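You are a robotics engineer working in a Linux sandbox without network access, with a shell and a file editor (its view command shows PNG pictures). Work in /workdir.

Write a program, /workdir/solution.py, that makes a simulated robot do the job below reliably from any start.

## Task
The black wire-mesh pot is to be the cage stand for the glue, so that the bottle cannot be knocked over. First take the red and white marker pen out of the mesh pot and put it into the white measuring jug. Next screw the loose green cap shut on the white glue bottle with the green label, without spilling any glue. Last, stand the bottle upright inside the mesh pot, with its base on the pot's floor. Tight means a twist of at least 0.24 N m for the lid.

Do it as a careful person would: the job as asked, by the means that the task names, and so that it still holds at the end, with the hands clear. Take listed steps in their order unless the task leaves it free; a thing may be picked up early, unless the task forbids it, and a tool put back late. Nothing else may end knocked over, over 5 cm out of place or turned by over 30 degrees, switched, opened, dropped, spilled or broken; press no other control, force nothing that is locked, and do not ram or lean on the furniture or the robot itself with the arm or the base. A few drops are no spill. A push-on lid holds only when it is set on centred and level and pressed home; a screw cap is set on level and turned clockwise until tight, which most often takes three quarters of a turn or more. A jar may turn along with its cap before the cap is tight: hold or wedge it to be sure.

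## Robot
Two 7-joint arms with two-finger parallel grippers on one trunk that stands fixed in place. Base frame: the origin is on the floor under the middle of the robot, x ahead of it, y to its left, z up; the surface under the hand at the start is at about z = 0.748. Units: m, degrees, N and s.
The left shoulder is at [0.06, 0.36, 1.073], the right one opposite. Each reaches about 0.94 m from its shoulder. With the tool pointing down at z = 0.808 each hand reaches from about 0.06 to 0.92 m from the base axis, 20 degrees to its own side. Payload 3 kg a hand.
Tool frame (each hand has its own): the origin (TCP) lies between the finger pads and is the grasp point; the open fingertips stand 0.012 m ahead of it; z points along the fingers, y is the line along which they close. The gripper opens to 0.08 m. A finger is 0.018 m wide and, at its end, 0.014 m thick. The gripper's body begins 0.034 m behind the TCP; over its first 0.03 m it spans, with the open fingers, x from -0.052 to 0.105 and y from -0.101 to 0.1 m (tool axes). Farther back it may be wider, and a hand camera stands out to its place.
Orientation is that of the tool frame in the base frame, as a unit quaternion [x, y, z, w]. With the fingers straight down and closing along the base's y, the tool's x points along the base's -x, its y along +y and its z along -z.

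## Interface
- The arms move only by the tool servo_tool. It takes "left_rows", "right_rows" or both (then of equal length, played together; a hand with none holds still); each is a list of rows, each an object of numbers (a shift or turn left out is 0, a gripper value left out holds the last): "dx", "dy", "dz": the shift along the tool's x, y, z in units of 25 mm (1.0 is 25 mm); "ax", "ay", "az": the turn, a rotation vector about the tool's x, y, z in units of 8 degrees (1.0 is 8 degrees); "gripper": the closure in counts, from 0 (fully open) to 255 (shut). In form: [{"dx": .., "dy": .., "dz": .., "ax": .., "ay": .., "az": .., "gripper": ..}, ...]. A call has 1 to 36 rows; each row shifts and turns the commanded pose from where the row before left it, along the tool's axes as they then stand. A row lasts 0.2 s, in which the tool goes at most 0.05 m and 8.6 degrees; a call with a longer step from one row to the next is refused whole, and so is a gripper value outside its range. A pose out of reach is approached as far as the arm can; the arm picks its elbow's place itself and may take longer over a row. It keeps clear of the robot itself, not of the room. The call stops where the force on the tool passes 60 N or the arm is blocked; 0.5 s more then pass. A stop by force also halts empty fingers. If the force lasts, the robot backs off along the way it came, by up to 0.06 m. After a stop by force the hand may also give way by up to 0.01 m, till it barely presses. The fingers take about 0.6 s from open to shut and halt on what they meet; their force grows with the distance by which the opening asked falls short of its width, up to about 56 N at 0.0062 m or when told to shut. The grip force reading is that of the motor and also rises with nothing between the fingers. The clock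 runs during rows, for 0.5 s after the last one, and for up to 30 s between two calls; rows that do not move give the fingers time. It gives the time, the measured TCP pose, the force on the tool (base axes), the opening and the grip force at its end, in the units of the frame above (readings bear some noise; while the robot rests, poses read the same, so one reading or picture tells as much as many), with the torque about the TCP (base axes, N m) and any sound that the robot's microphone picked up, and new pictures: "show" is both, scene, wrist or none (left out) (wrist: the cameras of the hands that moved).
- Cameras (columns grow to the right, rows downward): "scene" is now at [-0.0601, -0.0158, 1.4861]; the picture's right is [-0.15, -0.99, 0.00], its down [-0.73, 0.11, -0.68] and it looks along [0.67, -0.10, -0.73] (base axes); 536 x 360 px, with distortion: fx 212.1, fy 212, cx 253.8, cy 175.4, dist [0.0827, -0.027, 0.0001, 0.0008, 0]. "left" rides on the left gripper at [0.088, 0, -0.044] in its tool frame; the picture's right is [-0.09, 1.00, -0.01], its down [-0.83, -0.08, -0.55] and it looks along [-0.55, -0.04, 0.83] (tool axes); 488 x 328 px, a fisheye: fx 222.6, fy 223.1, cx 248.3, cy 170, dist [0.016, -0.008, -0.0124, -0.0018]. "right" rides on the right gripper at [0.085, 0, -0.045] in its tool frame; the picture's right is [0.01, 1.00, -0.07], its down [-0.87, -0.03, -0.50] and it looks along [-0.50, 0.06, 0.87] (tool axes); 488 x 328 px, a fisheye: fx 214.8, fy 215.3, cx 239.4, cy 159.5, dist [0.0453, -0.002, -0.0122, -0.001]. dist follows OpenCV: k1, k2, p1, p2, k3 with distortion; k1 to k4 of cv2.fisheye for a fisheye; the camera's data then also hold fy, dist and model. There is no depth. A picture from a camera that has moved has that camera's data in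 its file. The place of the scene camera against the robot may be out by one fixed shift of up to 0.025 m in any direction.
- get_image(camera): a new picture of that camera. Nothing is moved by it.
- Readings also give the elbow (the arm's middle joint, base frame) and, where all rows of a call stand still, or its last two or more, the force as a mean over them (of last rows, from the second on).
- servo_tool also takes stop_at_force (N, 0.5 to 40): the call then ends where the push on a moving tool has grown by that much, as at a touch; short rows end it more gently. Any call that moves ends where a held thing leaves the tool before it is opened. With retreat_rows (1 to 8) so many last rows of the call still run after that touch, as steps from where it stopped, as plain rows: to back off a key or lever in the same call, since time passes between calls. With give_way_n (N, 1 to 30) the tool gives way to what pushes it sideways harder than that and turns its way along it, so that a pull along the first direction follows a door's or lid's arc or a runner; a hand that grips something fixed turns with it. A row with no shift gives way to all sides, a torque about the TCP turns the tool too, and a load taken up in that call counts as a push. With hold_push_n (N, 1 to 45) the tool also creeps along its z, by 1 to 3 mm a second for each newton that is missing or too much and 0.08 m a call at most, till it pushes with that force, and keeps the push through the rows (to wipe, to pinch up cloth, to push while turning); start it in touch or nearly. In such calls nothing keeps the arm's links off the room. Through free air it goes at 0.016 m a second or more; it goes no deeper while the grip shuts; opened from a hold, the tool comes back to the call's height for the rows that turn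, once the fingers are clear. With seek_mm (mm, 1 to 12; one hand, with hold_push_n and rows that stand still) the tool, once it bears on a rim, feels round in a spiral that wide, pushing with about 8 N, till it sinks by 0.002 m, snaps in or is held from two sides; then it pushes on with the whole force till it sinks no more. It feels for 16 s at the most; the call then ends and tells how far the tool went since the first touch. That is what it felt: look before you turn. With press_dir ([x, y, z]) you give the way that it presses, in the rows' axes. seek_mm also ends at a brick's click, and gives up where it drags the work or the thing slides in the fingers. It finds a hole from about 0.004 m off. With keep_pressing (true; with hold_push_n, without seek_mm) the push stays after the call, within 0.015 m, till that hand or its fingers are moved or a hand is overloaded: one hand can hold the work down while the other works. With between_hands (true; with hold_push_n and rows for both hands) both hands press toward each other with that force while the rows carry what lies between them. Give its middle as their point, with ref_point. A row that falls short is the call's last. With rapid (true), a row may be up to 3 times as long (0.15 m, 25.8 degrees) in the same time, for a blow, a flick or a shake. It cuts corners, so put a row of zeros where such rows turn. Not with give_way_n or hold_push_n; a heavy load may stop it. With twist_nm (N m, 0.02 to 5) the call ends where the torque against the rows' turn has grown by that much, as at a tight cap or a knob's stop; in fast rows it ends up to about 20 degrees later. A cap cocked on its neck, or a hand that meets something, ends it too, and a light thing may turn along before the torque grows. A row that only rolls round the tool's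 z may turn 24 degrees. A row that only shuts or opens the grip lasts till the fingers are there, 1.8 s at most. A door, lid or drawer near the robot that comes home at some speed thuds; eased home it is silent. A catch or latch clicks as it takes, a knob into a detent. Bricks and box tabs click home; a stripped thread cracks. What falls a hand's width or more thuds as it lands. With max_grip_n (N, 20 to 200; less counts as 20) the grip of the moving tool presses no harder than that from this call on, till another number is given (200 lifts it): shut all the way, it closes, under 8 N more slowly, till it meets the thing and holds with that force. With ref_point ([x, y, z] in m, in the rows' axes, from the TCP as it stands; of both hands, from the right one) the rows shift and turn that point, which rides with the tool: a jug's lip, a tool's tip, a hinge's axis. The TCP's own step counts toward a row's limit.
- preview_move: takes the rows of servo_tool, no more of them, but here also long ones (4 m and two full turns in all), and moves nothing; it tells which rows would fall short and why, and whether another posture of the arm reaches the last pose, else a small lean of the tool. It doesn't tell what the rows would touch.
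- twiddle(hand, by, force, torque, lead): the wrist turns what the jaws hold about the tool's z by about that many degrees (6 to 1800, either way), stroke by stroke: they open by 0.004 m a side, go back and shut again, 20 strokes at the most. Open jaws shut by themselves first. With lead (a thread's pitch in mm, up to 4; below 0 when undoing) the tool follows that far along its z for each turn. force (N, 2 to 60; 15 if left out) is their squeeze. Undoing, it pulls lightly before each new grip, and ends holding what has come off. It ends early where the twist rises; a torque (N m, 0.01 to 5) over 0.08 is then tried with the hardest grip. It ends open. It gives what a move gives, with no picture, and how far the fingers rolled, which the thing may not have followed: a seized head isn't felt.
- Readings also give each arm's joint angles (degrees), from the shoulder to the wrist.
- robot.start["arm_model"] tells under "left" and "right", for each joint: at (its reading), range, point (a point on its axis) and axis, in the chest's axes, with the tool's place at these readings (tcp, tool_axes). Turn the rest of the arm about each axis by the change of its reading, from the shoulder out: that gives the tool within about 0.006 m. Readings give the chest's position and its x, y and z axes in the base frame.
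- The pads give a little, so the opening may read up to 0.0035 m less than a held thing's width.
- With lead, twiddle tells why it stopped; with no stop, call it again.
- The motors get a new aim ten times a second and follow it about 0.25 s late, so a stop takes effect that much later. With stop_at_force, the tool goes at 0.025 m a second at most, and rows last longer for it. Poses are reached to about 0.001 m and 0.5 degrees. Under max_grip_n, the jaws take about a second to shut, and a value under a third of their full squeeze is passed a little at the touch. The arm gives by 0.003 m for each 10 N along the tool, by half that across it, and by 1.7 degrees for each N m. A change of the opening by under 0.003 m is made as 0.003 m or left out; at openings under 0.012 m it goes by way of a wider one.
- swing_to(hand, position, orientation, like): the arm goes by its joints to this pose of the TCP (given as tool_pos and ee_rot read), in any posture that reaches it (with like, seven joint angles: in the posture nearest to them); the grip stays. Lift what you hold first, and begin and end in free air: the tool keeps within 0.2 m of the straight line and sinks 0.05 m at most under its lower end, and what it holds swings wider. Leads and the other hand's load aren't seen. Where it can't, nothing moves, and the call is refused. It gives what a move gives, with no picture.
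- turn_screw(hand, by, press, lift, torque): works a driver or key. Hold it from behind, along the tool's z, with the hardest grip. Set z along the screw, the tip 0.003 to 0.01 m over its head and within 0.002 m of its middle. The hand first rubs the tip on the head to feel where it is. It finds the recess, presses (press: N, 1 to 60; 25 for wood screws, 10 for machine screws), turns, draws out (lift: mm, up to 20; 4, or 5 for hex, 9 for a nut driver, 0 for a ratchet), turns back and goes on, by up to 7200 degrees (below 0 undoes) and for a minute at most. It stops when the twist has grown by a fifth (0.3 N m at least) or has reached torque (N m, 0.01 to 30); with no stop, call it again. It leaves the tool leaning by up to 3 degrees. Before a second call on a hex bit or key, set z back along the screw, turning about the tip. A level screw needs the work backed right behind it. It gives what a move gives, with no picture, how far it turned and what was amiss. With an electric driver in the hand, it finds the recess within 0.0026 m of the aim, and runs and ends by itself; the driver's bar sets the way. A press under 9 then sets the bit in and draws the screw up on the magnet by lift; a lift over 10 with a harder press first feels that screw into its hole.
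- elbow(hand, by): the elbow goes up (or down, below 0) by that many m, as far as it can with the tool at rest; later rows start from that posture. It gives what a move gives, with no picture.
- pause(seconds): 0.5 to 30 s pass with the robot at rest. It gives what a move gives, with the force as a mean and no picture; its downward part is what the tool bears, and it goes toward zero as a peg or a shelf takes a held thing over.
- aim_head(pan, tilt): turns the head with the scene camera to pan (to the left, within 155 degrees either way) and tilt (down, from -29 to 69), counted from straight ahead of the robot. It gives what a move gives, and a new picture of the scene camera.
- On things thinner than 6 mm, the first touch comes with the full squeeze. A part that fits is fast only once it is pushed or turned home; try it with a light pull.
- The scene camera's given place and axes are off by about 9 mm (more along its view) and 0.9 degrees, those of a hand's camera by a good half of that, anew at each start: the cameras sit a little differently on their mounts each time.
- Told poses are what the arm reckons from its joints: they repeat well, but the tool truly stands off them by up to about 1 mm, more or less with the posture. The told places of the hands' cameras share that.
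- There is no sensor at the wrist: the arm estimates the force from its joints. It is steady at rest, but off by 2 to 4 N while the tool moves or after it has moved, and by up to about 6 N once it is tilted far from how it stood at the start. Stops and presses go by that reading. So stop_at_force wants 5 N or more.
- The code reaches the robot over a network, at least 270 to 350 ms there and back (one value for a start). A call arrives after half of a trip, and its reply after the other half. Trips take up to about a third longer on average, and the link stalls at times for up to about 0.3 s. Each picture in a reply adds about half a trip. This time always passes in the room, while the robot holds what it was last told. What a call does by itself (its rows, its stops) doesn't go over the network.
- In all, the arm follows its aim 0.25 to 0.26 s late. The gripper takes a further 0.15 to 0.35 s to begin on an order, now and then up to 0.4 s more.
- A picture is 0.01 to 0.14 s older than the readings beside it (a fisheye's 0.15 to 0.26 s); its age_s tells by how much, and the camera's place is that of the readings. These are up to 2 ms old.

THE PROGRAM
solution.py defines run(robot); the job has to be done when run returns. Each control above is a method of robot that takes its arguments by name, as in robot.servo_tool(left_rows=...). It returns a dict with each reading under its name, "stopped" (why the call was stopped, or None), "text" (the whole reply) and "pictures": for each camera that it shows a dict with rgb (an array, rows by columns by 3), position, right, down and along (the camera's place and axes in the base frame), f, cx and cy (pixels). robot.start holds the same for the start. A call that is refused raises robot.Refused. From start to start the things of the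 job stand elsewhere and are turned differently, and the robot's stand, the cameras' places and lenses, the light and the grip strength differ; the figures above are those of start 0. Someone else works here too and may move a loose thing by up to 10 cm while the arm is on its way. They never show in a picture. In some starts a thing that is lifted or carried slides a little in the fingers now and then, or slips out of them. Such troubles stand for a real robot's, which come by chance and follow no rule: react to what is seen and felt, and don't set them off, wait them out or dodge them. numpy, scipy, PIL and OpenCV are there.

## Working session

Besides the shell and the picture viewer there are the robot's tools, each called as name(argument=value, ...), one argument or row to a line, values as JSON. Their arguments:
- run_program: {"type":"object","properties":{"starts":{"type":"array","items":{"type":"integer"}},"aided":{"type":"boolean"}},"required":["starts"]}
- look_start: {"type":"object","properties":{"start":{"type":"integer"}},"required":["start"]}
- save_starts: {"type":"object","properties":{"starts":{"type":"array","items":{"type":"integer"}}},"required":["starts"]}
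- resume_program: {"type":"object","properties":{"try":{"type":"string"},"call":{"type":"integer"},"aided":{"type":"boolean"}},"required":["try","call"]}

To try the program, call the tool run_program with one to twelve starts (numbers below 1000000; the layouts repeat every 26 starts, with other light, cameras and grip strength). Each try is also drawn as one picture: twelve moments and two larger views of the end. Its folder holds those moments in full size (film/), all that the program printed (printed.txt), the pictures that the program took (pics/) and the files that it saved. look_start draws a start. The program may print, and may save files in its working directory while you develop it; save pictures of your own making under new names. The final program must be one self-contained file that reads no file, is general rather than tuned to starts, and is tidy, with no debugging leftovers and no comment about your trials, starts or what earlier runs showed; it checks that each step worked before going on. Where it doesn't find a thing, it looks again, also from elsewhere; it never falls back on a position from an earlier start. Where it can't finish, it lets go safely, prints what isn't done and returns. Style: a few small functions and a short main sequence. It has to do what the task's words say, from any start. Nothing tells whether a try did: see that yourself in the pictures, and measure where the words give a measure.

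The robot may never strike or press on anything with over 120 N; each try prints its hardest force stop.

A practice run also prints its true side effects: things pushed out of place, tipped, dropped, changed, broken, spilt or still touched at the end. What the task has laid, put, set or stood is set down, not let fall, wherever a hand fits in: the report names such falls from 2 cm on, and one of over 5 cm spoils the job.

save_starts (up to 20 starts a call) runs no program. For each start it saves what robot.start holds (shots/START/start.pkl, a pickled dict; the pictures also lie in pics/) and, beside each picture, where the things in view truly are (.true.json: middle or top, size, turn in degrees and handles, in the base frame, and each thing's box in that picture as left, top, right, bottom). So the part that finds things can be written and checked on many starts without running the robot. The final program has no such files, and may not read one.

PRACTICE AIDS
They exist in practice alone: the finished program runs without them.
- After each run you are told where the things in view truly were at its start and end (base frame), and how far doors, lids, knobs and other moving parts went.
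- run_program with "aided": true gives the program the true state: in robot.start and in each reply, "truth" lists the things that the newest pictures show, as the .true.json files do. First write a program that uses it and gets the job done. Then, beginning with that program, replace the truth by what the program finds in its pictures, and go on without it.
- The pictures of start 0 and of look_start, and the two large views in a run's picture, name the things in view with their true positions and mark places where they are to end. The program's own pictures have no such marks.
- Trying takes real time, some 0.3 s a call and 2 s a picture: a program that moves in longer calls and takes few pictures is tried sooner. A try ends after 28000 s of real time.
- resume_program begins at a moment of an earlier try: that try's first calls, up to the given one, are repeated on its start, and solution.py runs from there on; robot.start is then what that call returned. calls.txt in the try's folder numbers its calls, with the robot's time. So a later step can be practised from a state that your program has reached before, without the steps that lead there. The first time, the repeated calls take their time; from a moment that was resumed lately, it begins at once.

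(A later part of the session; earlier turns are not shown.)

```bash
cd /workdir && ls && cat build.sh && cat src/head.py src/view.py
```

```text
base.py
build.sh
cal
data.py
info.py
mont.py
pics
probes.pkl
runs
shots
solution.py
src
src_old
start0
t1.py
t10.py
t11.py
t12.py
t13.py
t2.py
t3.py
t4.py
t5.py
t6.py
t7.py
t8.py
t9.py
v
#!/bin/bash
cd /workdir; cat src/head.py src/view.py src/shape.py src/arm.py src/job.py "$@" > solution.py; python -c "import ast;ast.parse(open('/workdir/solution.py').read())"; wc -l solution.py
"""Puts the marker into the jug, screws the cap onto the glue bottle and stands the bottle in the mesh pot.

The hand cameras survey the table before every action, and the next action follows from what they show. So each step
is checked, and a thing that was moved or has slipped is taken up again from wherever it now is.
"""
from collections import namedtuple
from itertools import combinations, product

import cv2
import numpy as np
from scipy.optimize import least_squares
from scipy.spatial.transform import Rotation as Rot

AHEAD, LEFT, UP = np.eye(3)


class Trouble(Exception):
    """An action did not work out."""


# ---------------------------------------------------------------- geometry

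def flat(degrees):
    return np.array([np.cos(np.radians(degrees)), np.sin(np.radians(degrees)), 0.0])


def bearing(v):
    return np.degrees(np.arctan2(v[1], v[0]))


def span(v):
    return np.hypot(v[..., 0], v[..., 1])


def unit(v):
    return v / (np.linalg.norm(v, axis=-1, keepdims=True) + 1e-12)


def grid(middle, reach, step):
    """A level grid of points that reaches this far (along x, along y) from its middle."""
    x, y = np.meshgrid(*(step * np.arange(-int(r / step), int(r / step) + 1) for r in reach), indexing="ij")
    return middle + np.dstack([x, y, 0 * x])


def attitude(heading, lean=0, roll=0):
    """The tool pointing down with its camera toward `heading`, then leant that way, then rolled."""
    return Rot.from_euler("ZYZ", [heading, 180 - lean, 180 + roll], degrees=True)


def level(axis):
    return abs(axis[2]) < 0.4


# ---------------------------------------------------------------- pictures

def sample(image, pixels):
    return cv2.remap(image, np.float32(pixels), None, cv2.INTER_LINEAR)


class View:
    """A hand camera's picture, as log colours and a fourth channel that is zero where the hand is in the way."""

    def __init__(self, picture, arm):
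        self.picture, self.arm = picture, arm
        self.focus = np.array([picture["f"], picture["fy"]])
        self.middle = np.array([picture["cx"], picture["cy"]])
        self.lens = np.array([*picture["dist"][::-1], 1])
        self.place()
        rgb = np.float32(picture["rgb"]) + 12
        rays = self.rays(np.indices(rgb.shape[1::-1]).T)
        eye, way = arm.rot.inv().apply(self.pos - arm.pos), rays @ arm.rot.as_matrix()
        hit = eye + way * (eye[0] / np.maximum(-way[..., :1], 1e-3))
        finger = (hit[..., 2] < 0.024) & (abs(abs(hit[..., 1]) - arm.width / 2 - 0.012) < 0.016 + arm.width / 10)
        clear = ~finger & (hit[..., 2] > -0.024) & (rays @ self.axes[:, 2] > np.cos(1.02))
        self.image = np.float32(np.dstack([np.log(rgb / np.median(rgb[clear])), clear]))

    def place(self):
        """Corrects the camera's told place by the arm's `mount`: a shift and a turn in the camera's own axes."""
        axes = np.column_stack([self.picture[key] for key in ("right", "down", "along")])
        self.pos = self.picture["position"] + axes @ self.arm.mount[:3]
        self.axes = axes @ Rot.from_rotvec(self.arm.mount[3:]).as_matrix()

    def project(self, points):
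        q = (points - self.pos) @ self.axes
        side = span(q) + 1e-9
        angle = np.minimum(np.arctan2(side, q[..., 2]), 1.3)
        return self.middle + self.focus * q[..., :2] * (angle * np.polyval(self.lens, angle ** 2) / side)[..., None]

    def rays(self, pixels):
        q = (pixels - self.middle) / self.focus
        angles = np.linspace(0, 1.3, 200)
        angle = np.interp(span(q), angles * np.polyval(self.lens, angles ** 2), angles)[..., None]
        return np.concatenate([unit(q) * np.sin(angle), np.cos(angle)], -1) @ self.axes.T

    def colours(self, points):
        return sample(self.image, self.project(points))


def texture(view, plane):
    """The picture laid on the table's plane with its contrast evened out, and the part of it that is of use."""
    laid = view.colours(plane)
    grey = cv2.GaussianBlur(laid[..., :3].mean(2), (0, 0), 0.9)
    grey -= cv2.GaussianBlur(grey, (0, 0), 6)
    grey /= np.sqrt(cv2.GaussianBlur(grey ** 2, (0, 0), 8)) + 0.02
    usable = (laid[..., 3] > 0.99) & (unit(view.pos - plane)[..., 2] > 0.6)
    return np.uint8(np.clip(128 + 50 * grey, 0, 255)), cv2.erode(np.uint8(usable), np.ones((21, 21)))


def tie_points(views, height):
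    """(view, view, pixels, pixels) for the spots on the table that two of the views share."""
    plane = np.float32(grid([0.85, -0.05, height], (0.36, 0.7), 0.0015))
    laid = [(view, *texture(view, plane)) for view in views]
    for (one, a, usable_a), (other, b, usable_b) in combinations(laid, 2):
        here = cv2.goodFeaturesToTrack(a, 150, 0.05, 10, mask=usable_a & usable_b, blockSize=9)
        if here is None:
            continue
        there, _, misfit = cv2.calcOpticalFlowPyrLK(a, b, here, None, winSize=(19, 19), maxLevel=2)
        back = cv2.calcOpticalFlowPyrLK(b, a, there, None, winSize=(19, 19), maxLevel=2)[0]
        good = (span(back - here) < 0.4) & (misfit < 16)
        if good.any():
            yield one, other, one.project(sample(plane, here)[good]), other.project(sample(plane, there)[good])


def calibrate(left, right, views, height):
    """Sets the cameras' mounts so that the views agree on the table, and returns the table's height."""
    ties = list(tie_points(views, height))
    if sum(len(pixels) for *_, pixels in ties) < 100:
        raise Trouble("too little of the table is to be seen")

    def misfit(x):
        left.mount, right.mount = x[:6], x[6:12]
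        for view in views:
            view.place()
        gaps = []
        for one, other, here, there in ties:
            a, b = (rays / rays[:, 2:] for rays in (one.rays(here), other.rays(there)))
            gap = one.pos + a * (x[12] - one.pos[2]) - other.pos - b * (x[12] - other.pos[2])
            gaps += [np.cross(gap, unit(a - b))[:, 2], (gap * unit(a - b)).sum(1)]
        return np.r_[np.concatenate(gaps) / 0.0006, x[:12] / np.tile(np.repeat([0.004, 0.006], 3), 2)]

    x = np.r_[left.mount, right.mount, height]
    for scale in (5, 1):
        x = least_squares(misfit, x, loss="cauchy", f_scale=scale, x_scale=0.003, max_nfev=30).x
    misfit(x)
    return x[12]


def bare_strip(views, height):
    """The bare wood between the table's front edge and the mat: the way across it, and where it begins and ends."""
    strips = []
    for turn in range(-20, 21):
        plane = grid([0.72, 0, height], (0.3, 0.35), 0.005) @ np.array([flat(turn), flat(turn + 90), UP])
        rise = np.gradient(np.median([view.colours(plane)[..., 1] for view in views], axis=(0, 2)))
        across = plane[:, 0] @ flat(turn)
        front = np.argmax(rise[:len(rise) // 2])
        back = front + np.argmin(rise[front:])
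        strips.append((rise[front] - rise[back], flat(turn), across[front], across[back]))
    return max(strips, key=lambda strip: strip[0])[1:]
```

```bash
cd /workdir && cat src/shape.py
```

```text
# ---------------------------------------------------------------- the things

# A colour weighs log red, green and blue and adds an offset; the sum is positive on that colour.
WHITE, BLACK, SHADE = (-0.3, 0, 1, 0.15), (-1, 0, 0.4, 0.3), (0, -1, 0, 2)
GREEN, RED = (-1.3, 1, 0, 0.05), (1, -1, 0, -0.2)
OUT, IN, ABOVE, BELOW, TOP_OUTLINE, FOOT_OUTLINE = (1, 0), (-1, 0), (0, 1), (0, -1), (0.7, 0.7), (0.7, -0.7)
SIDES, NEAR, ROUND = (-90, 90), range(-60, 61, 30), range(10, 360, 30)


class Thing(namedtuple("Thing", "score foot axis shape")):
    """A shape where it was seen."""

    def at(self, height):
        return self.foot + height * self.axis

    def from_other_end(self):
        return self._replace(foot=self.at(self.shape.length), axis=-self.axis)


def likeliest(*things):
    return max(things, key=lambda thing: thing.score)


class Shape:
    """A round body, known by its edges: (height, radius, way to the outer side, degrees from the camera, colour)."""

    def __init__(self, name, length, radius, edges):
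        self.name, self.length, self.radius = name, length, radius
        table = [[h, r, *way, *flat(a)[:2], *colour] for h, r, way, angles, colour in edges for a in angles]
        h, r, dr, dh, cos, sin, *colour = np.float32(table).T
        self.edge, self.outward = np.c_[r * cos, r * sin, h], np.c_[dr * cos, dr * sin, dh]
        self.colour, self.no_outline_from = np.transpose(colour), dr * dh * cos

    def match(self, views, feet, axes, gap=0.0015):
        """How well (1 at best) the views show the edges, for each of these poses."""
        total, seen = np.zeros(len(feet)), np.full(len(feet), 0.2)
        feet, axes = np.float32(np.broadcast_arrays(feet, axes))
        for view in views:
            sight = view.pos - feet - axes * self.length / 2
            distance = np.linalg.norm(sight, axis=1)
            near = np.flatnonzero((span(sight) < 0.42) & (sight @ view.axes[:, 2] < -0.5 * distance))
            for k in (near[i:i + 2000] for i in range(0, len(near), 2000)):
                across = unit(np.cross(axes[k], sight[k]))
                frame = np.stack([np.cross(across, axes[k]), across, axes[k]], 1)
                edge = feet[k, None] + self.edge @ frame
                step = self.outward @ frame * np.maximum(gap, 0.005 * distance[k])[:, None, None]
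                inner, outer = view.colours(edge - step), view.colours(edge + step)
                weight = inner[..., 3] * outer[..., 3] * (0.35 / distance[k, None]) ** 2
                weight *= np.outer((sight[k] * axes[k]).sum(1), self.no_outline_from) <= 0
                inner, outer = (np.einsum("ijk,jk->ij", side, self.colour) / 0.15 for side in (inner, outer))
                total[k] += (weight * (np.tanh(inner - outer) + np.clip(inner, -1, 0))).mean(1)
                seen[k] += weight.mean(1)
        return total / seen

    def settle(self, views, foot, axis):
        """The best pose near this one. The middle keeps its height, and what is upright stays so."""
        random, half = np.random.default_rng(0), self.length / 2
        middle, tilted = foot + axis * half, span(axis) > 0
        for spread in (0.003, 0.002, 0.0013, 0.0008, 0.0005, 0.0003):
            shifts, turns = random.normal(0, spread, (2, 150, 3)) * [1, 1, 0]
            middles, axes = middle + shifts, unit(axis + tilted * turns / half)
            best = np.argsort(-self.match(views, middles - axes * half, axes, spread))[:8]
            middle, axis = middles[best].mean(0), unit(axes[best].mean(0))
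        foot = middle - axis * half
        return Thing(self.match(views, foot[None], axis)[0], foot, axis, self)

    def find(self, views, feet, axes=UP):
        """The best pose, from searches that begin at the most promising of these."""
        feet, axes = (a.reshape(-1, 3) for a in np.broadcast_arrays(feet, axes))
        scores, found = self.match(views, feet, axes, 0.003), []
        for _ in range(5):
            k = np.argmax(scores)
            found.append(self.settle(views, feet[k], axes[k]))
            scores[span(feet - feet[k]) < 0.01] = -2
        return likeliest(*found)

    def find_lying(self, views, table):
        axes = np.array([flat(a) for a in range(0, 360, 12 if self.length > 0.1 else 40)])
        return self.find(views, table[..., None, :] + self.radius * UP - axes * self.length / 2, axes)


MARKER = Shape("marker", 0.135, 0.009, [
    *[(h, 0.009, OUT, SIDES, RED) for h in (0.01, 0.022, 0.035)],
    *[(h, 0.0087, OUT, SIDES, WHITE) for h in (0.055, 0.07, 0.085, 0.1, 0.11, 0.12)],
    (0, 0.008, FOOT_OUTLINE, ROUND, RED), (0.044, 0.009, ABOVE, (-40, 0, 40), RED),
    (0.127, 0.0085, BELOW, NEAR, RED), (0.135, 0.0083, TOP_OUTLINE, ROUND, RED)])
POT = Shape("pot", 0.098, 0.04, [
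    (0.096, 0.0402, OUT, ROUND, BLACK), (0.096, 0.0362, IN, ROUND, BLACK), (0.003, 0.04, OUT, ROUND, BLACK),
    *[(h, 0.039, OUT, SIDES, BLACK) for h in (0.015, 0.03, 0.045)]])
JUG = Shape("jug", 0.145, 0.07, [(0.145, 0.0613, OUT, range(0, 360, 12), WHITE)])
HANDLE = Shape("handle", 0.145, 0.025, [(h, 0.008, OUT, ROUND, WHITE) for h in (0.07, 0.1, 0.13)])
BODY = [*[(h, 0.024, OUT, SIDES, WHITE) for h in (0.008, 0.078, 0.086, 0.094)],
        (0.002, 0.023, FOOT_OUTLINE, ROUND, WHITE), (0.1205, 0.014, FOOT_OUTLINE, range(-90, 91, 30), GREEN)]
OPEN_BOTTLE = Shape("bottle", 0.138, 0.024, BODY + [
    (0.122, 0.0112, IN, NEAR, GREEN), (0.133, 0.0112, OUT, SIDES, WHITE), (0.138, 0.0096, OUT, ROUND, BLACK)])
SHUT_BOTTLE = Shape("bottle", 0.142, 0.024, BODY + [
    (0.133, 0.014, OUT, SIDES, GREEN), (0.142, 0.0137, TOP_OUTLINE, range(5, 360, 15), GREEN)])
CAP = Shape("cap", 0.016, 0.014, [
    (0, 0.0137, FOOT_OUTLINE, ROUND, GREEN), (0.008, 0.014, OUT, SIDES, GREEN),
    (0.016, 0.0137, TOP_OUTLINE, ROUND, GREEN)])
CAP_HOLLOW = Shape("hollow", 0.016, 0.014, [(0.016, 0.011, OUT, ROUND, SHADE)])
FLOOR = 0.004 * UP  # of the pot and of the jug, over the table


def find_things(views, table):
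    """The things of the job by their names, as far as the views show them."""
    jug, pot = JUG.find(views, table), POT.find(views, table)
    ways = np.array([flat(a) for a in range(0, 360, 6)])
    marker = likeliest(MARKER.find(views, table + FLOOR / 2), MARKER.find(views, table + MARKER.length * UP, -UP),
                       MARKER.find(views, pot.foot + 2 * FLOOR - 0.028 * ways, unit(UP + 0.55 * ways)))
    bottle = likeliest(OPEN_BOTTLE.find(views, table), SHUT_BOTTLE.find(views, table),
                       SHUT_BOTTLE.find(views, grid(pot.foot + FLOOR, (0.012, 0.012), 0.004)))
    cap = CAP.find(views, table)
    wanted = [(jug, 0.45), (pot, 0.33), (bottle, 0.4)]
    if not red_inside(views, jug):
        wanted.append((marker, 0.4))
    if bottle.shape is OPEN_BOTTLE:
        wanted.append((cap, 0.65))
    things = {"handle": HANDLE.find(views, jug.foot + 0.088 * ways)}
    for thing, least in wanted:
        if thing.score < least + 0.1 and thing.shape not in (JUG, POT):
            fallen = SHUT_BOTTLE if thing.shape is OPEN_BOTTLE else thing.shape
            thing = likeliest(thing, fallen.find_lying(views, table))
        if thing.score > least:
            things[thing.shape.name] = thing
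    return things


def red_inside(views, jug):
    """Whether the marker's red shows in the jug's mouth."""
    mouth = grid(jug.at(JUG.length), (0.052, 0.052), 0.002)
    seen = [view.colours(mouth)[span(mouth - jug.foot) < 0.052] for view in views if span(view.pos - jug.foot) < 0.42]
    return any(np.mean((colours @ RED > 0.2) * colours[:, 3]) > 0.004 for colours in seen)
```

```bash
cd /workdir && cat src/arm.py
```

```text
# ---------------------------------------------------------------- the robot

class Arm:
    """One arm, with its hand and its camera."""

    def __init__(self, robot, side):
        self.robot, self.side, self.reply = robot, side, robot.start
        self.sign = 1 if side == "left" else -1
        self.shoulder = np.add(robot.start["arm_model"][side]["point"][0], robot.start["chest position"])
        self.mount = np.zeros(6)
        self.taken_from = None

    pos = property(lambda self: np.array(self.reply[self.side + "_tool_pos"]))
    rot = property(lambda self: Rot.from_quat(self.reply[self.side + "_ee_rot"]))
    width = property(lambda self: self.reply[self.side + "_gripper_width"])

    def heading(self, pos, wrist=15):
        """The heading at this place with the wrist turned so far from straight out."""
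        return bearing(pos - self.shoulder) + self.sign * wrist

    def wrist(self, pos, rot):
        return (self.sign * (bearing(rot.apply(AHEAD)) - self.heading(pos, 0)) + 45) % 360 - 45

    def reaches(self, pos, rot):
        shoulder = rot.inv().apply(self.shoulder - pos)
        stretch = np.hypot(shoulder[2] + 0.207, span(shoulder) - 0.088)
        return stretch < (0.66 if level(rot.apply(UP)) else 0.7) and -20 < self.wrist(pos, rot) < 290

    def look(self):
        return View(self.robot.get_image(camera=self.side)["pictures"][self.side], self)

    def servo(self, rows, **options):
        for i in range(0, len(rows), 36):
            self.reply = self.robot.servo_tool(**{self.side + "_rows": rows[i:i + 36]}, **options)
            if self.reply["stopped"]:
                break
        return self.reply["stopped"]

    def line(self, pos, rot, step, **options):
        """Goes straight toward a pose, and returns why it stopped short, if it did."""
        shift, spin = pos - self.pos, (self.rot.inv() * rot).as_rotvec(degrees=True)
        n = int(max(np.linalg.norm(shift) / step, np.linalg.norm(spin) / 8)) + 1
        turned = self.rot * Rot.from_rotvec(np.outer(range(n), spin / n), degrees=True)
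        rows = [dict(zip(("dx", "dy", "dz", "ax", "ay", "az"), np.r_[local / 0.025, spin / n / 8].tolist()))
                for local in turned.inv().apply(shift / n)]
        return self.servo(rows + [{}, {}], **options)

    def move(self, pos, rot=None, step=0.04, **options):
        rot = self.rot if rot is None else rot
        for slack in (0.0015, 0.005):
            stopped = self.line(pos, rot, step, **options)
            if stopped:
                raise Trouble(stopped)
            if np.linalg.norm(pos - self.pos) < slack:
                return
        raise Trouble(f"the {self.side} hand does not get to {pos.round(3)}")

    def creep(self, pos):
        """A slow move close to things, which gives up if it meets any."""
        self.move(pos, step=0.005, stop_at_force=7)

    def touch(self, pos):
        return self.line(pos, self.rot, 0.003, stop_at_force=5)

    def travel(self, pos, rot, step=0.04):
        """A move through free air that may turn the hand by any amount."""
        if level(rot.apply(UP)) or level(self.rot.apply(UP)):
            posture = [45, 25, 0, 110, -125, 60, -30] if level(rot.apply(UP)) else [5, 0, 0, 120, 0, 60, -170]
            self.reply = self.robot.swing_to(
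                hand=self.side, position=pos.tolist(), orientation=rot.as_quat().tolist(), like=posture)
        else:
            turn = self.sign * (self.wrist(pos, rot) - self.wrist(self.pos, self.rot))
            if abs(turn) > 100:
                self.move((self.pos + pos) / 2, Rot.from_rotvec(turn / 2 * UP, degrees=True) * self.rot, step)
        self.move(pos, rot, step)

    def open(self, width):
        self.servo([{"gripper": max(0, 255 * (1 - width / 0.08))}, {}, {}])
        self.taken_from = None

    def shut(self, width, force):
        """Grips a thing of this width."""
        self.servo([{"gripper": 255}, {}, {}], max_grip_n=force)
        if abs(self.width - width) > 0.004:
            raise Trouble(f"the {self.side} hand shut to {self.width} m, not to {width} m")


def box(x, y, z):
    return np.array(list(product(*(np.linspace(a, b, int((b - a) / 0.015) + 2) for a, b in (x, y, z)))))


HAND = np.vstack([box((-0.03, 0.03), (-0.102, 0.102), (-0.11, -0.034)),
                  box((-0.052, 0.105), (-0.022, 0.022), (-0.09, -0.036)),
                  box((-0.045, 0.045), (-0.045, 0.045), (-0.26, -0.11))])
FINGER = box((-0.009, 0.009), (0, 0.018), (-0.034, 0.012))


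class Bench:
    """The two arms, what they have seen of the table, and how far the job has got."""

    def __init__(self, robot):
        self.arms = self.left, self.right = Arm(robot, "left"), Arm(robot, "right")
        self.first_views = [View(robot.start["pictures"][arm.side], arm) for arm in self.arms]
        self.height, self.strip, self.things = 0.748, None, {}
        self.marker_in_jug = self.cap_tight = self.bottle_in_pot = False

    def over(self, pos, height=0):
        return np.array([pos[0], pos[1], self.height + height])

    def survey(self, count):
        """Looks the table over with both hands, each time from slightly other places."""
        views = []
        self.park(self.left)
        for arm in (self.right, self.left):
            for x, y, z, lean, roll in ((0.72, 0.38, 0.3, 28, 0), (0.74, 0.1, 0.3, 10, 15), (0.68, 0.38, 0.32, 0, 90),
                                        (0.52, 0.1, 0.33, 10, 180), (0.55, 0.38, 0.33, -15, 180)):
                pos = self.over((x, arm.sign * y - 0.04), z) + 0.02 * flat(130 * count + 90)
                arm.travel(pos, attitude(0, lean, -arm.sign * roll))
                views.append(arm.look())
            self.park(arm)
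        if self.strip is None:
            self.height = calibrate(*self.arms, self.first_views + views, self.height)
            self.strip = bare_strip(views, self.height)
        self.things = find_things(views, grid(self.over((self.strip[1] + 0.19, -0.1)), (0.25, 0.7), 0.005))
        self.marker_in_jug = red_inside(views, self.thing("jug"))
        bottle = self.thing("bottle")
        self.cap_tight &= bottle.shape is SHUT_BOTTLE
        self.bottle_in_pot &= not level(bottle.axis) and span(bottle.foot - self.thing("pot").foot) < 0.02

    def thing(self, name):
        if name not in self.things:
            raise Trouble(f"the {name} is not to be seen")
        return self.things[name]

    def others(self, thing):
        return [other for name, other in self.things.items() if name != thing.shape.name]

    def room(self, pos, rot, opening, thing):
        """The gap between a hand at this pose and all things but the one that it handles."""
        finger = FINGER + opening / 2 * LEFT
        points, gaps = pos + rot.apply(np.vstack([HAND, finger, finger * [1, -1, 1]])), []
        for other in self.others(thing):
            offset, half = points - other.at(other.shape.length / 2), other.shape.length / 2
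            beside = np.linalg.norm(np.cross(offset, other.axis), axis=1) - other.shape.radius
            gaps.append(np.maximum(beside, abs(offset @ other.axis) - half).min())
        return min(gaps)

    def lift(self, thing, goal):
        """How high the thing has to be carried to pass over all that stands on its way to the goal."""
        way = np.linspace(thing.foot, goal, 40)
        passed = [(other.shape, span(way - other.foot)) for other in self.others(thing)]
        return max([SKIM] + [shape.length + 0.03 for shape, distances in passed
                             if distances.min() < min(shape.radius + 0.045, distances[0] - 0.001)
                             or distances[0] < shape.radius])

    def free_spot(self, arm, thing, height, lean, suits=lambda spot, heading: True):
        """The nearest bare spot, with a heading, where the arm has reach and room to hold the thing that way."""
        across, front, back = self.strip
        spots = grid(self.over(thing.foot), (0.35, 0.5), 0.01)
        spots = spots[(spots @ across > front + 0.035) & (spots @ across < back - 0.03)]
        for spot, wrist in product(spots[np.argsort(span(spots - thing.foot))], (35, 45, 55, 28)):
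            heading, pos = arm.heading(spot, wrist), spot + height * UP
            rot = attitude(heading, lean)
            if (arm.reaches(pos, rot) and arm.reaches(spot + FREE_AIR * UP, rot) and suits(spot, heading)
                    and all(self.room(pos + rot.apply(UP) * d, rot, 0.08, thing) > 0.025 for d in (0.01, -0.08))):
                return spot, heading
        raise Trouble(f"there is no free spot for the {thing.shape.name}")

    def park(self, arm):
        arm.move(self.over(arm.pos, FREE_AIR))
        arm.travel(self.over((0.5, 0.43 * arm.sign), FREE_AIR), attitude(30 * arm.sign))

    def let_go(self, arm):
        """Opens the hand, draws it back along its fingers and parks it."""
        arm.open(arm.width + 0.025)
        arm.move(arm.pos - 0.07 * arm.rot.apply(UP), step=0.015)
        self.park(arm)
```

```bash
cd /workdir && cat src/job.py src/rec.py
```

```text
# ---------------------------------------------------------------- picking and placing

FREE_AIR = 0.32  # over the table, where a hand can swing about
SKIM = 0.01  # the lift of a thing that has nothing to pass over
WAIST = 0.06  # the height at which the bottle is held against the cap's twist
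TOP_GRIPS = {MARKER: (0.009, 0.017, 20), OPEN_BOTTLE: (0.004, 0.022, 20), SHUT_BOTTLE: (0.007, 0.0275, 40),
             CAP: (0, 0.027, 30)}  # depth under the upper end, width, force

Grip = namedtuple("Grip", "cost arm pos rot lean height width force")


def roomiest(bench, thing, grips):
    """The cheapest of these grips, counting a lack of room as a cost; None if the hand fits nowhere."""
    rooms = [(grip, bench.room(grip.pos, grip.rot, grip.width + 0.035, thing)) for grip in grips]
    fitting = [grip._replace(cost=grip.cost + 3000 * max(0, 0.015 - room)) for grip, room in rooms if room > 0.002]
    return min(fitting, key=lambda grip: grip.cost, default=None)


def top_grips(bench, thing, goal, lift):
    """The grips on the thing's upper end with which an arm can stand it upright at the goal."""
    thing = thing if thing.axis[2] > 0 else thing.from_other_end()
    depth, width, force = TOP_GRIPS[thing.shape]
    height = thing.shape.length - depth
    tilt = Rot.from_rotvec(unit(np.cross(UP, thing.axis)) * np.arcsin(span(thing.axis)))
    for arm, lean, wrist in product(bench.arms, range(0, 37, 4), range(-15, 290, 30)):
        pos = thing.at(height)
        rot = tilt * attitude(arm.heading(pos, wrist), lean)
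        ends = (pos, rot), (goal + height * UP, attitude(arm.heading(goal), lean))
        if all(arm.reaches(p + rise * UP, r) for p, r in ends for rise in (0, max(lift, 0.24 - height))):
            cost = lean + abs(wrist - 15) / 10 + span(pos - arm.shoulder) + span(goal - arm.shoulder)
            yield Grip(cost, arm, pos, rot, lean, height, width, force)


def side_grips(bench, thing):
    """The grips across a lying thing, with the camera at the end that is to be its top."""
    shape = thing.shape
    ends = [thing] if shape is SHUT_BOTTLE else [thing, thing.from_other_end()]
    heights = {CAP: [0.008], SHUT_BOTTLE: [0.06, 0.08], MARKER: [0.06, 0.08, 0.1, 0.12]}[shape]
    for arm, end, height, skew in product(bench.arms, ends, heights, range(-30, 31, 10)):
        pos, rot = end.at(height) + 0.006 * UP, attitude(bearing(end.axis) + skew, -10)
        if arm.reaches(pos, rot) and arm.reaches(bench.over(pos, FREE_AIR), rot):
            cost = abs(skew) + 100 * height + 5 * (end is not thing) + 10 * span(pos - arm.shoulder)
            yield Grip(cost, arm, pos, rot, 48 if shape is CAP else 80, height, 2 * shape.radius - 0.002, 40)


def recheck(view, thing):
    """The thing as a close view shows it; it must still be where it was seen."""
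    seen = thing.shape.find([view], grid(thing.foot, (0.04, 0.04), 0.005), thing.axis)
    if seen.score < 0.25 or span(seen.foot - thing.foot) > 0.01:
        raise Trouble(f"the {thing.shape.name} is no longer where it was")
    return seen


def pick(bench, thing, grip, lift):
    """Closes in on the thing under the hand's camera, grips it and lifts it. Returns the last view of it."""
    if grip is None:
        raise Trouble(f"no hand gets at the {thing.shape.name}")
    arm, pos, along = grip.arm, grip.pos, (grip.pos - thing.foot) @ thing.axis
    arm.open(grip.width + 0.035)
    arm.travel(bench.over(pos, 0.24), grip.rot)
    for rise, approach in ((0.05, arm.move), (0, arm.creep)):
        view = arm.look()
        seen = recheck(view, thing)
        pos = grip.pos + seen.at(along) - thing.at(along)
        approach(pos + rise * UP)
    arm.shut(grip.width, grip.force)
    arm.taken_from = pos, grip.rot, lift
    arm.move(pos + lift * UP, step=0.02)
    return view, seen


def set_down(bench, arm, pos):
    """Lowers the held thing till it bears, which is due with the hand at `pos`, and lets go of it."""
    if arm.pos[2] > pos[2] + 0.04:
        arm.creep(pos + 0.03 * UP)
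    if not arm.touch(pos - 0.012 * UP):
        raise Trouble("the held thing found nothing to stand on")
    bench.let_go(arm)


def carry(bench, thing, goal, vessel=None):
    """Takes the thing by its upper end and stands it at the goal, which may be in a vessel."""
    lift = bench.lift(thing, goal)
    grip = roomiest(bench, thing, top_grips(bench, thing, goal, lift))
    pick(bench, thing, grip, lift)
    arm, pos = grip.arm, goal + grip.height * UP
    arm.travel(pos + lift * UP, attitude(arm.heading(goal), grip.lean), 0.015)
    if vessel:
        pos += recheck(arm.look(), vessel).foot - vessel.foot
        arm.move(pos + lift * UP)
        arm.creep(pos + 0.08 * UP)
        recheck(arm.look(), vessel)
    set_down(bench, arm, pos)


def stand_up(bench, thing):
    """Takes a fallen thing across its side and sets it on end at a free spot."""
    grip = roomiest(bench, thing, side_grips(bench, thing))
    pick(bench, thing, grip, FREE_AIR - thing.shape.radius)
    height = max(grip.height, 0.02)
    spot, heading = bench.free_spot(grip.arm, thing, height, grip.lean)
    grip.arm.travel(spot + FREE_AIR * UP, attitude(heading, grip.lean))
    set_down(bench, grip.arm, spot + height * UP)


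def make_safe(bench):
    """Puts back what a hand still holds, and takes both hands clear."""
    for arm in bench.arms:
        arm.servo([{}] * 4)
        if arm.taken_from and arm.width > 0.01:
            pos, rot, lift = arm.taken_from
            arm.move(np.r_[arm.pos[:2], pos[2] + lift], step=0.015)
            arm.travel(pos + lift * UP, rot, 0.015)
            arm.touch(pos - 0.012 * UP)
        bench.let_go(arm)


# ---------------------------------------------------------------- the cap

def turn_over(bench, cap):
    """Passes the upturned cap from the left hand to the right one, which sets it down the right way up."""
    left, right = bench.arms
    spot, heading = bench.free_spot(right, cap, CAP.length, 0)
    meeting = bench.over((bench.strip[1] + 0.08, 0), FREE_AIR)
    left.move(bench.over(left.pos, FREE_AIR), step=0.02)
    left.travel(meeting, attitude(-90, 90))
    right.open(0.06)
    right.travel(meeting - 0.07 * LEFT, attitude(90, 90, 90))
    right.creep(meeting - CAP.length * LEFT)
    right.shut(*TOP_GRIPS[CAP][1:])
    right.taken_from = spot + CAP.length * UP, attitude(heading), FREE_AIR
    make_safe_left = bench.let_go(left)
    right.travel(spot + FREE_AIR * UP, attitude(heading))
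    set_down(bench, right, spot + CAP.length * UP)


def hold_bottle(right, bottle, heading):
    """Grips the standing bottle from the side."""
    rot = attitude(heading, 87)
    back = -0.075 * rot.apply(UP)
    right.open(0.08)
    right.travel(bottle.at(FREE_AIR) + back, rot)
    recheck(right.look(), bottle)
    right.creep(bottle.at(WAIST) + back)
    bottle = recheck(right.look(), bottle)
    right.creep(bottle.at(WAIST) + back / 25)
    right.shut(0.045, 40)


def set_cap_on(left, right, bottle, heading):
    """Lowers the cap onto the neck, and feels round till the holding hand's camera shows the neck covered."""
    for height in (0.22, 0.185):
        left.travel(bottle.at(height), attitude(heading), 0.02)
        bottle = recheck(left.look(), bottle)
    left.creep(bottle.at(0.175))
    left.touch(bottle.at(0.135))
    neck = np.array([[bottle.at(0.1335) - 0.0112 * flat(heading + a) for a in (-25, 0, 25)]])
    for spiral in (4, 7, 10, None):
        if np.all(right.look().colours(neck) @ GREEN > 0.1):
            return
        if spiral:
            left.servo([{}] * 3, hold_push_n=8, seek_mm=spiral)
    raise Trouble("the cap does not go down over the neck")


def run_down(left, heading):
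    """Turns the cap clockwise, stroke by stroke, till it resists. Returns where the hand then holds it."""
    seat, rows = left.pos, 9
    for _ in range(12):
        if left.servo([{"az": 0.5}] * rows, hold_push_n=5, twist_nm=0.35):
            return
        left.open(0.036)
        left.move(seat, attitude(heading + 36))
        left.shut(0.027, 30)
        rows = 18
    raise Trouble("the cap keeps turning")


def tighten(left, seat, heading):
    """Turns the cap on by single degrees with the hardest grip, and checks the twist and the thread."""
    def twist():
        return (left.reply["left_moment"][2] - left.reply["right_moment"][2]) / 2

    left.open(0.036)
    left.move(seat, attitude(heading + 15))
    slack = twist()
    left.shut(0.027, 200)
    for _ in range(25):
        left.servo([{"az": 1 / 8}, {}, {}])
        if twist() - slack > 0.45:
            break
    loaded = twist()
    left.open(0.036)
    if loaded - twist() < 0.3:
        raise Trouble(f"the cap took a twist of only {loaded - twist():.2f} N m")
    print(f"The cap is tightened with {loaded - twist():.2f} N m.")


# ---------------------------------------------------------------- the job

def marker_into_jug(bench):
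    marker, jug = bench.thing("marker"), bench.thing("jug")
    if level(marker.axis):
        return stand_up(bench, marker)
    carry(bench, marker, jug.foot + FLOOR, jug)


def cap_onto_bottle(bench):
    """Does the next thing that capping needs: rights or shifts the bottle or the cap, or else screws the cap on."""
    left, right = bench.arms
    bottle = bench.thing("bottle")
    if level(bottle.axis):
        return stand_up(bench, bottle)
    cap = bench.thing("cap") if bottle.shape is OPEN_BOTTLE else None
    if cap and level(cap.axis):
        return stand_up(bench, cap)

    def suits(spot, heading):
        return left.reaches(spot + 0.22 * UP, attitude(heading - 36)) and not (
            cap and (span(spot - cap.foot) < 0.115 or bench.lift(bottle, spot) > SKIM))

    spot, heading = bench.free_spot(right, bottle, WAIST, 87, suits)
    if span(spot - bottle.foot) > 0.015:
        return carry(bench, bottle, spot)
    if cap:
        grip = roomiest(bench, cap, [g for g in top_grips(bench, cap, cap.foot, 0.2) if g.arm is left and not g.lean])
        if not grip:
            return carry(bench, cap, bench.free_spot(left, cap, CAP.length, 0)[0])
        view, cap = pick(bench, cap, grip, 0.2)
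        if CAP_HOLLOW.match([view], cap.foot[None], UP)[0] > 0.5:
            return turn_over(bench, cap)
        left.travel(bottle.at(0.22) + 0.22 * flat(heading + 90), attitude(heading + 30), 0.02)
    hold_bottle(right, bottle, heading)
    if cap:
        set_cap_on(left, right, bottle, heading)
    else:
        pick(bench, bottle, Grip(0, left, bottle.at(0.142), attitude(heading), 0, 0.142, 0.027, 30), 0)
    seat = bench.over(left.pos, 0.141)
    run_down(left, heading)
    tighten(left, seat, heading)
    bench.cap_tight = True
    bench.let_go(left)
    bench.let_go(right)


def bottle_into_pot(bench):
    bottle, pot = bench.thing("bottle"), bench.thing("pot")
    bench.cap_tight = False  # unless the bottle arrives without a fall
    carry(bench, bottle, pot.foot + FLOOR, pot)
    bench.cap_tight = bench.bottle_in_pot = True


def steps_left(bench):
    steps = ((marker_into_jug, bench.marker_in_jug), (cap_onto_bottle, bench.cap_tight),
             (bottle_into_pot, bench.bottle_in_pot))
    return [step for step, done in steps if not done]


def run(robot):
    bench = Bench(robot)
    for count in range(20):
        try:
            try:
                bench.survey(count)
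                if not steps_left(bench):
                    return print("The job is done.")
                steps_left(bench)[0](bench)
            except (Trouble, robot.Refused) as trouble:
                print("Trouble:", trouble)
                make_safe(bench)
        except (Trouble, robot.Refused) as trouble:
            print("Trouble again:", trouble)
            break
    print("Not done:", ", ".join(step.__name__.replace("_", " ") for step in steps_left(bench)))

import pickle, traceback, time
TN={'marker':'marker pen','jug':'measuring jug','pot':'pen pot','cap':'lid','bottle':'glue bottle'}
class Recorder:
    def __init__(s, robot):
        s._r=robot; s.start=robot.start; s.Refused=robot.Refused; s.log=[]; s.last=robot.start; s.n=0; s.T={}; s.sv=0; s.prev=None; s.hook=None
        s.trace=open('trace.txt','w'); s.note(robot.start,'start')
    def say(s,*a): print(s.n,*a,file=s.trace,flush=True)
    def note(s,r,tag):
        for t in r.get('truth') or []:
            s.T[t['name']]=t
        for c,p in (r.get('pictures') or {}).items():
            q=dict(p); q['png']=cv2.imencode('.png',q.pop('rgb'))[1]
            s.log.append(dict(n=s.n,sv=s.sv,tag=tag,cam=c,pic=q,truth=r.get('truth'),state={k:v for k,v in s.last.items() if k not in('pictures','text','truth')}))
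    def __getattr__(s,name):
        def f(**k):
            tag='/'.join(fr.name for fr in traceback.extract_stack()[:-1] if 'solution' in fr.filename and fr.name not in ('run','job','servo','line','w'))
            try: r=(s.hook and s.hook(name,tag,k)) or getattr(s._r,name)(**k)
            except s.Refused as e: s.say(tag,'REFUSED',e,k if name=='swing_to' else '');raise
            s.n+=1
            if 'time_s' in r:
                s.last=r
                h=k.get('hand') or ('left' if 'left_rows' in k else 'right')
                o={a:b for a,b in k.items() if not a.endswith('rows') and a not in('position','orientation','like','hand')}
                s.say(r['time_s'],tag,h[0],o or '',r[h+'_tool_pos'],'w',r[h+'_gripper_width'],r[h+'_grip_force'],'F',r[h+'_contact_force'],'Mz',r['left_moment'][2],r['right_moment'][2],'q',[round(x) for x in r[h+'_joint angles']],(r['stopped'] or '')[:80],r.get('heard') or '')
            s.note(r,tag)
            T={n:(t.get('centre'),t['yaw'],t.get('tilt')) for n in TN for t in[s.T.get(TN[n])] if t and 'centre' in t}
            ch={n:v for n,v in T.items() if not s.prev or s.prev.get(n)!=v}
            if ch: s.say('   T',ch)
            s.prev={**(s.prev or {}),**T}
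            return r
        return f
def brief(t):
    tr=REC.T.get(TN[t.shape.name]);c=t.at(t.shape.length/2);e=''
    if tr:
        p=np.array(tr.get('centre') or tr['top'])-(t.shape is JUG)*0.014*flat(tr['yaw']);e=f'e{span(c-p)*1000:.0f}'
    return f"{t.shape.name}{'S'*(t.shape is SHUT_BOTTLE)} {t.score:.2f} ({c[0]:.3f},{c[1]:.3f}) {e}"+(f" tilt{np.degrees(np.arccos(t.axis[2])):.0f}@{bearing(t.axis):.0f}" if t.axis[2]<0.999 else '')
def wrap():
    global recheck,roomiest
    sv,rc,ro=Bench.survey,recheck,roomiest
    def w(b,c):
        REC.bench=b;REC.sv=c
        try: sv(b,c)
        finally: REC.say('SURVEY',round(b.height,4),b.marker_in_jug,[brief(t) for n,t in b.things.items() if n in TN])
    Bench.survey=w
    def w(v,t,*a):
        r=rc(v,t,*a);REC.say('RECHECK',brief(r));return r
    recheck=w
    def w(b,t,g):
        r=ro(b,t,g);REC.say('GRIP',r and (r.arm.side,round(r.cost),r.lean,round(r.height,3),round(r.arm.wrist(r.pos,r.rot))));return r
    roomiest=w
job=run
def run(robot):
    global REC
    REC=Recorder(robot);wrap()
    if 'inject' in globals(): inject(REC)
    try: job(REC)
    finally:
        b=REC.__dict__.get('bench')
        if b: REC.log[0]['cal']=dict(left=b.left.mount,right=b.right.mount,z=b.height)
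        pickle.dump(REC.log,open('log.pkl','wb'))
```

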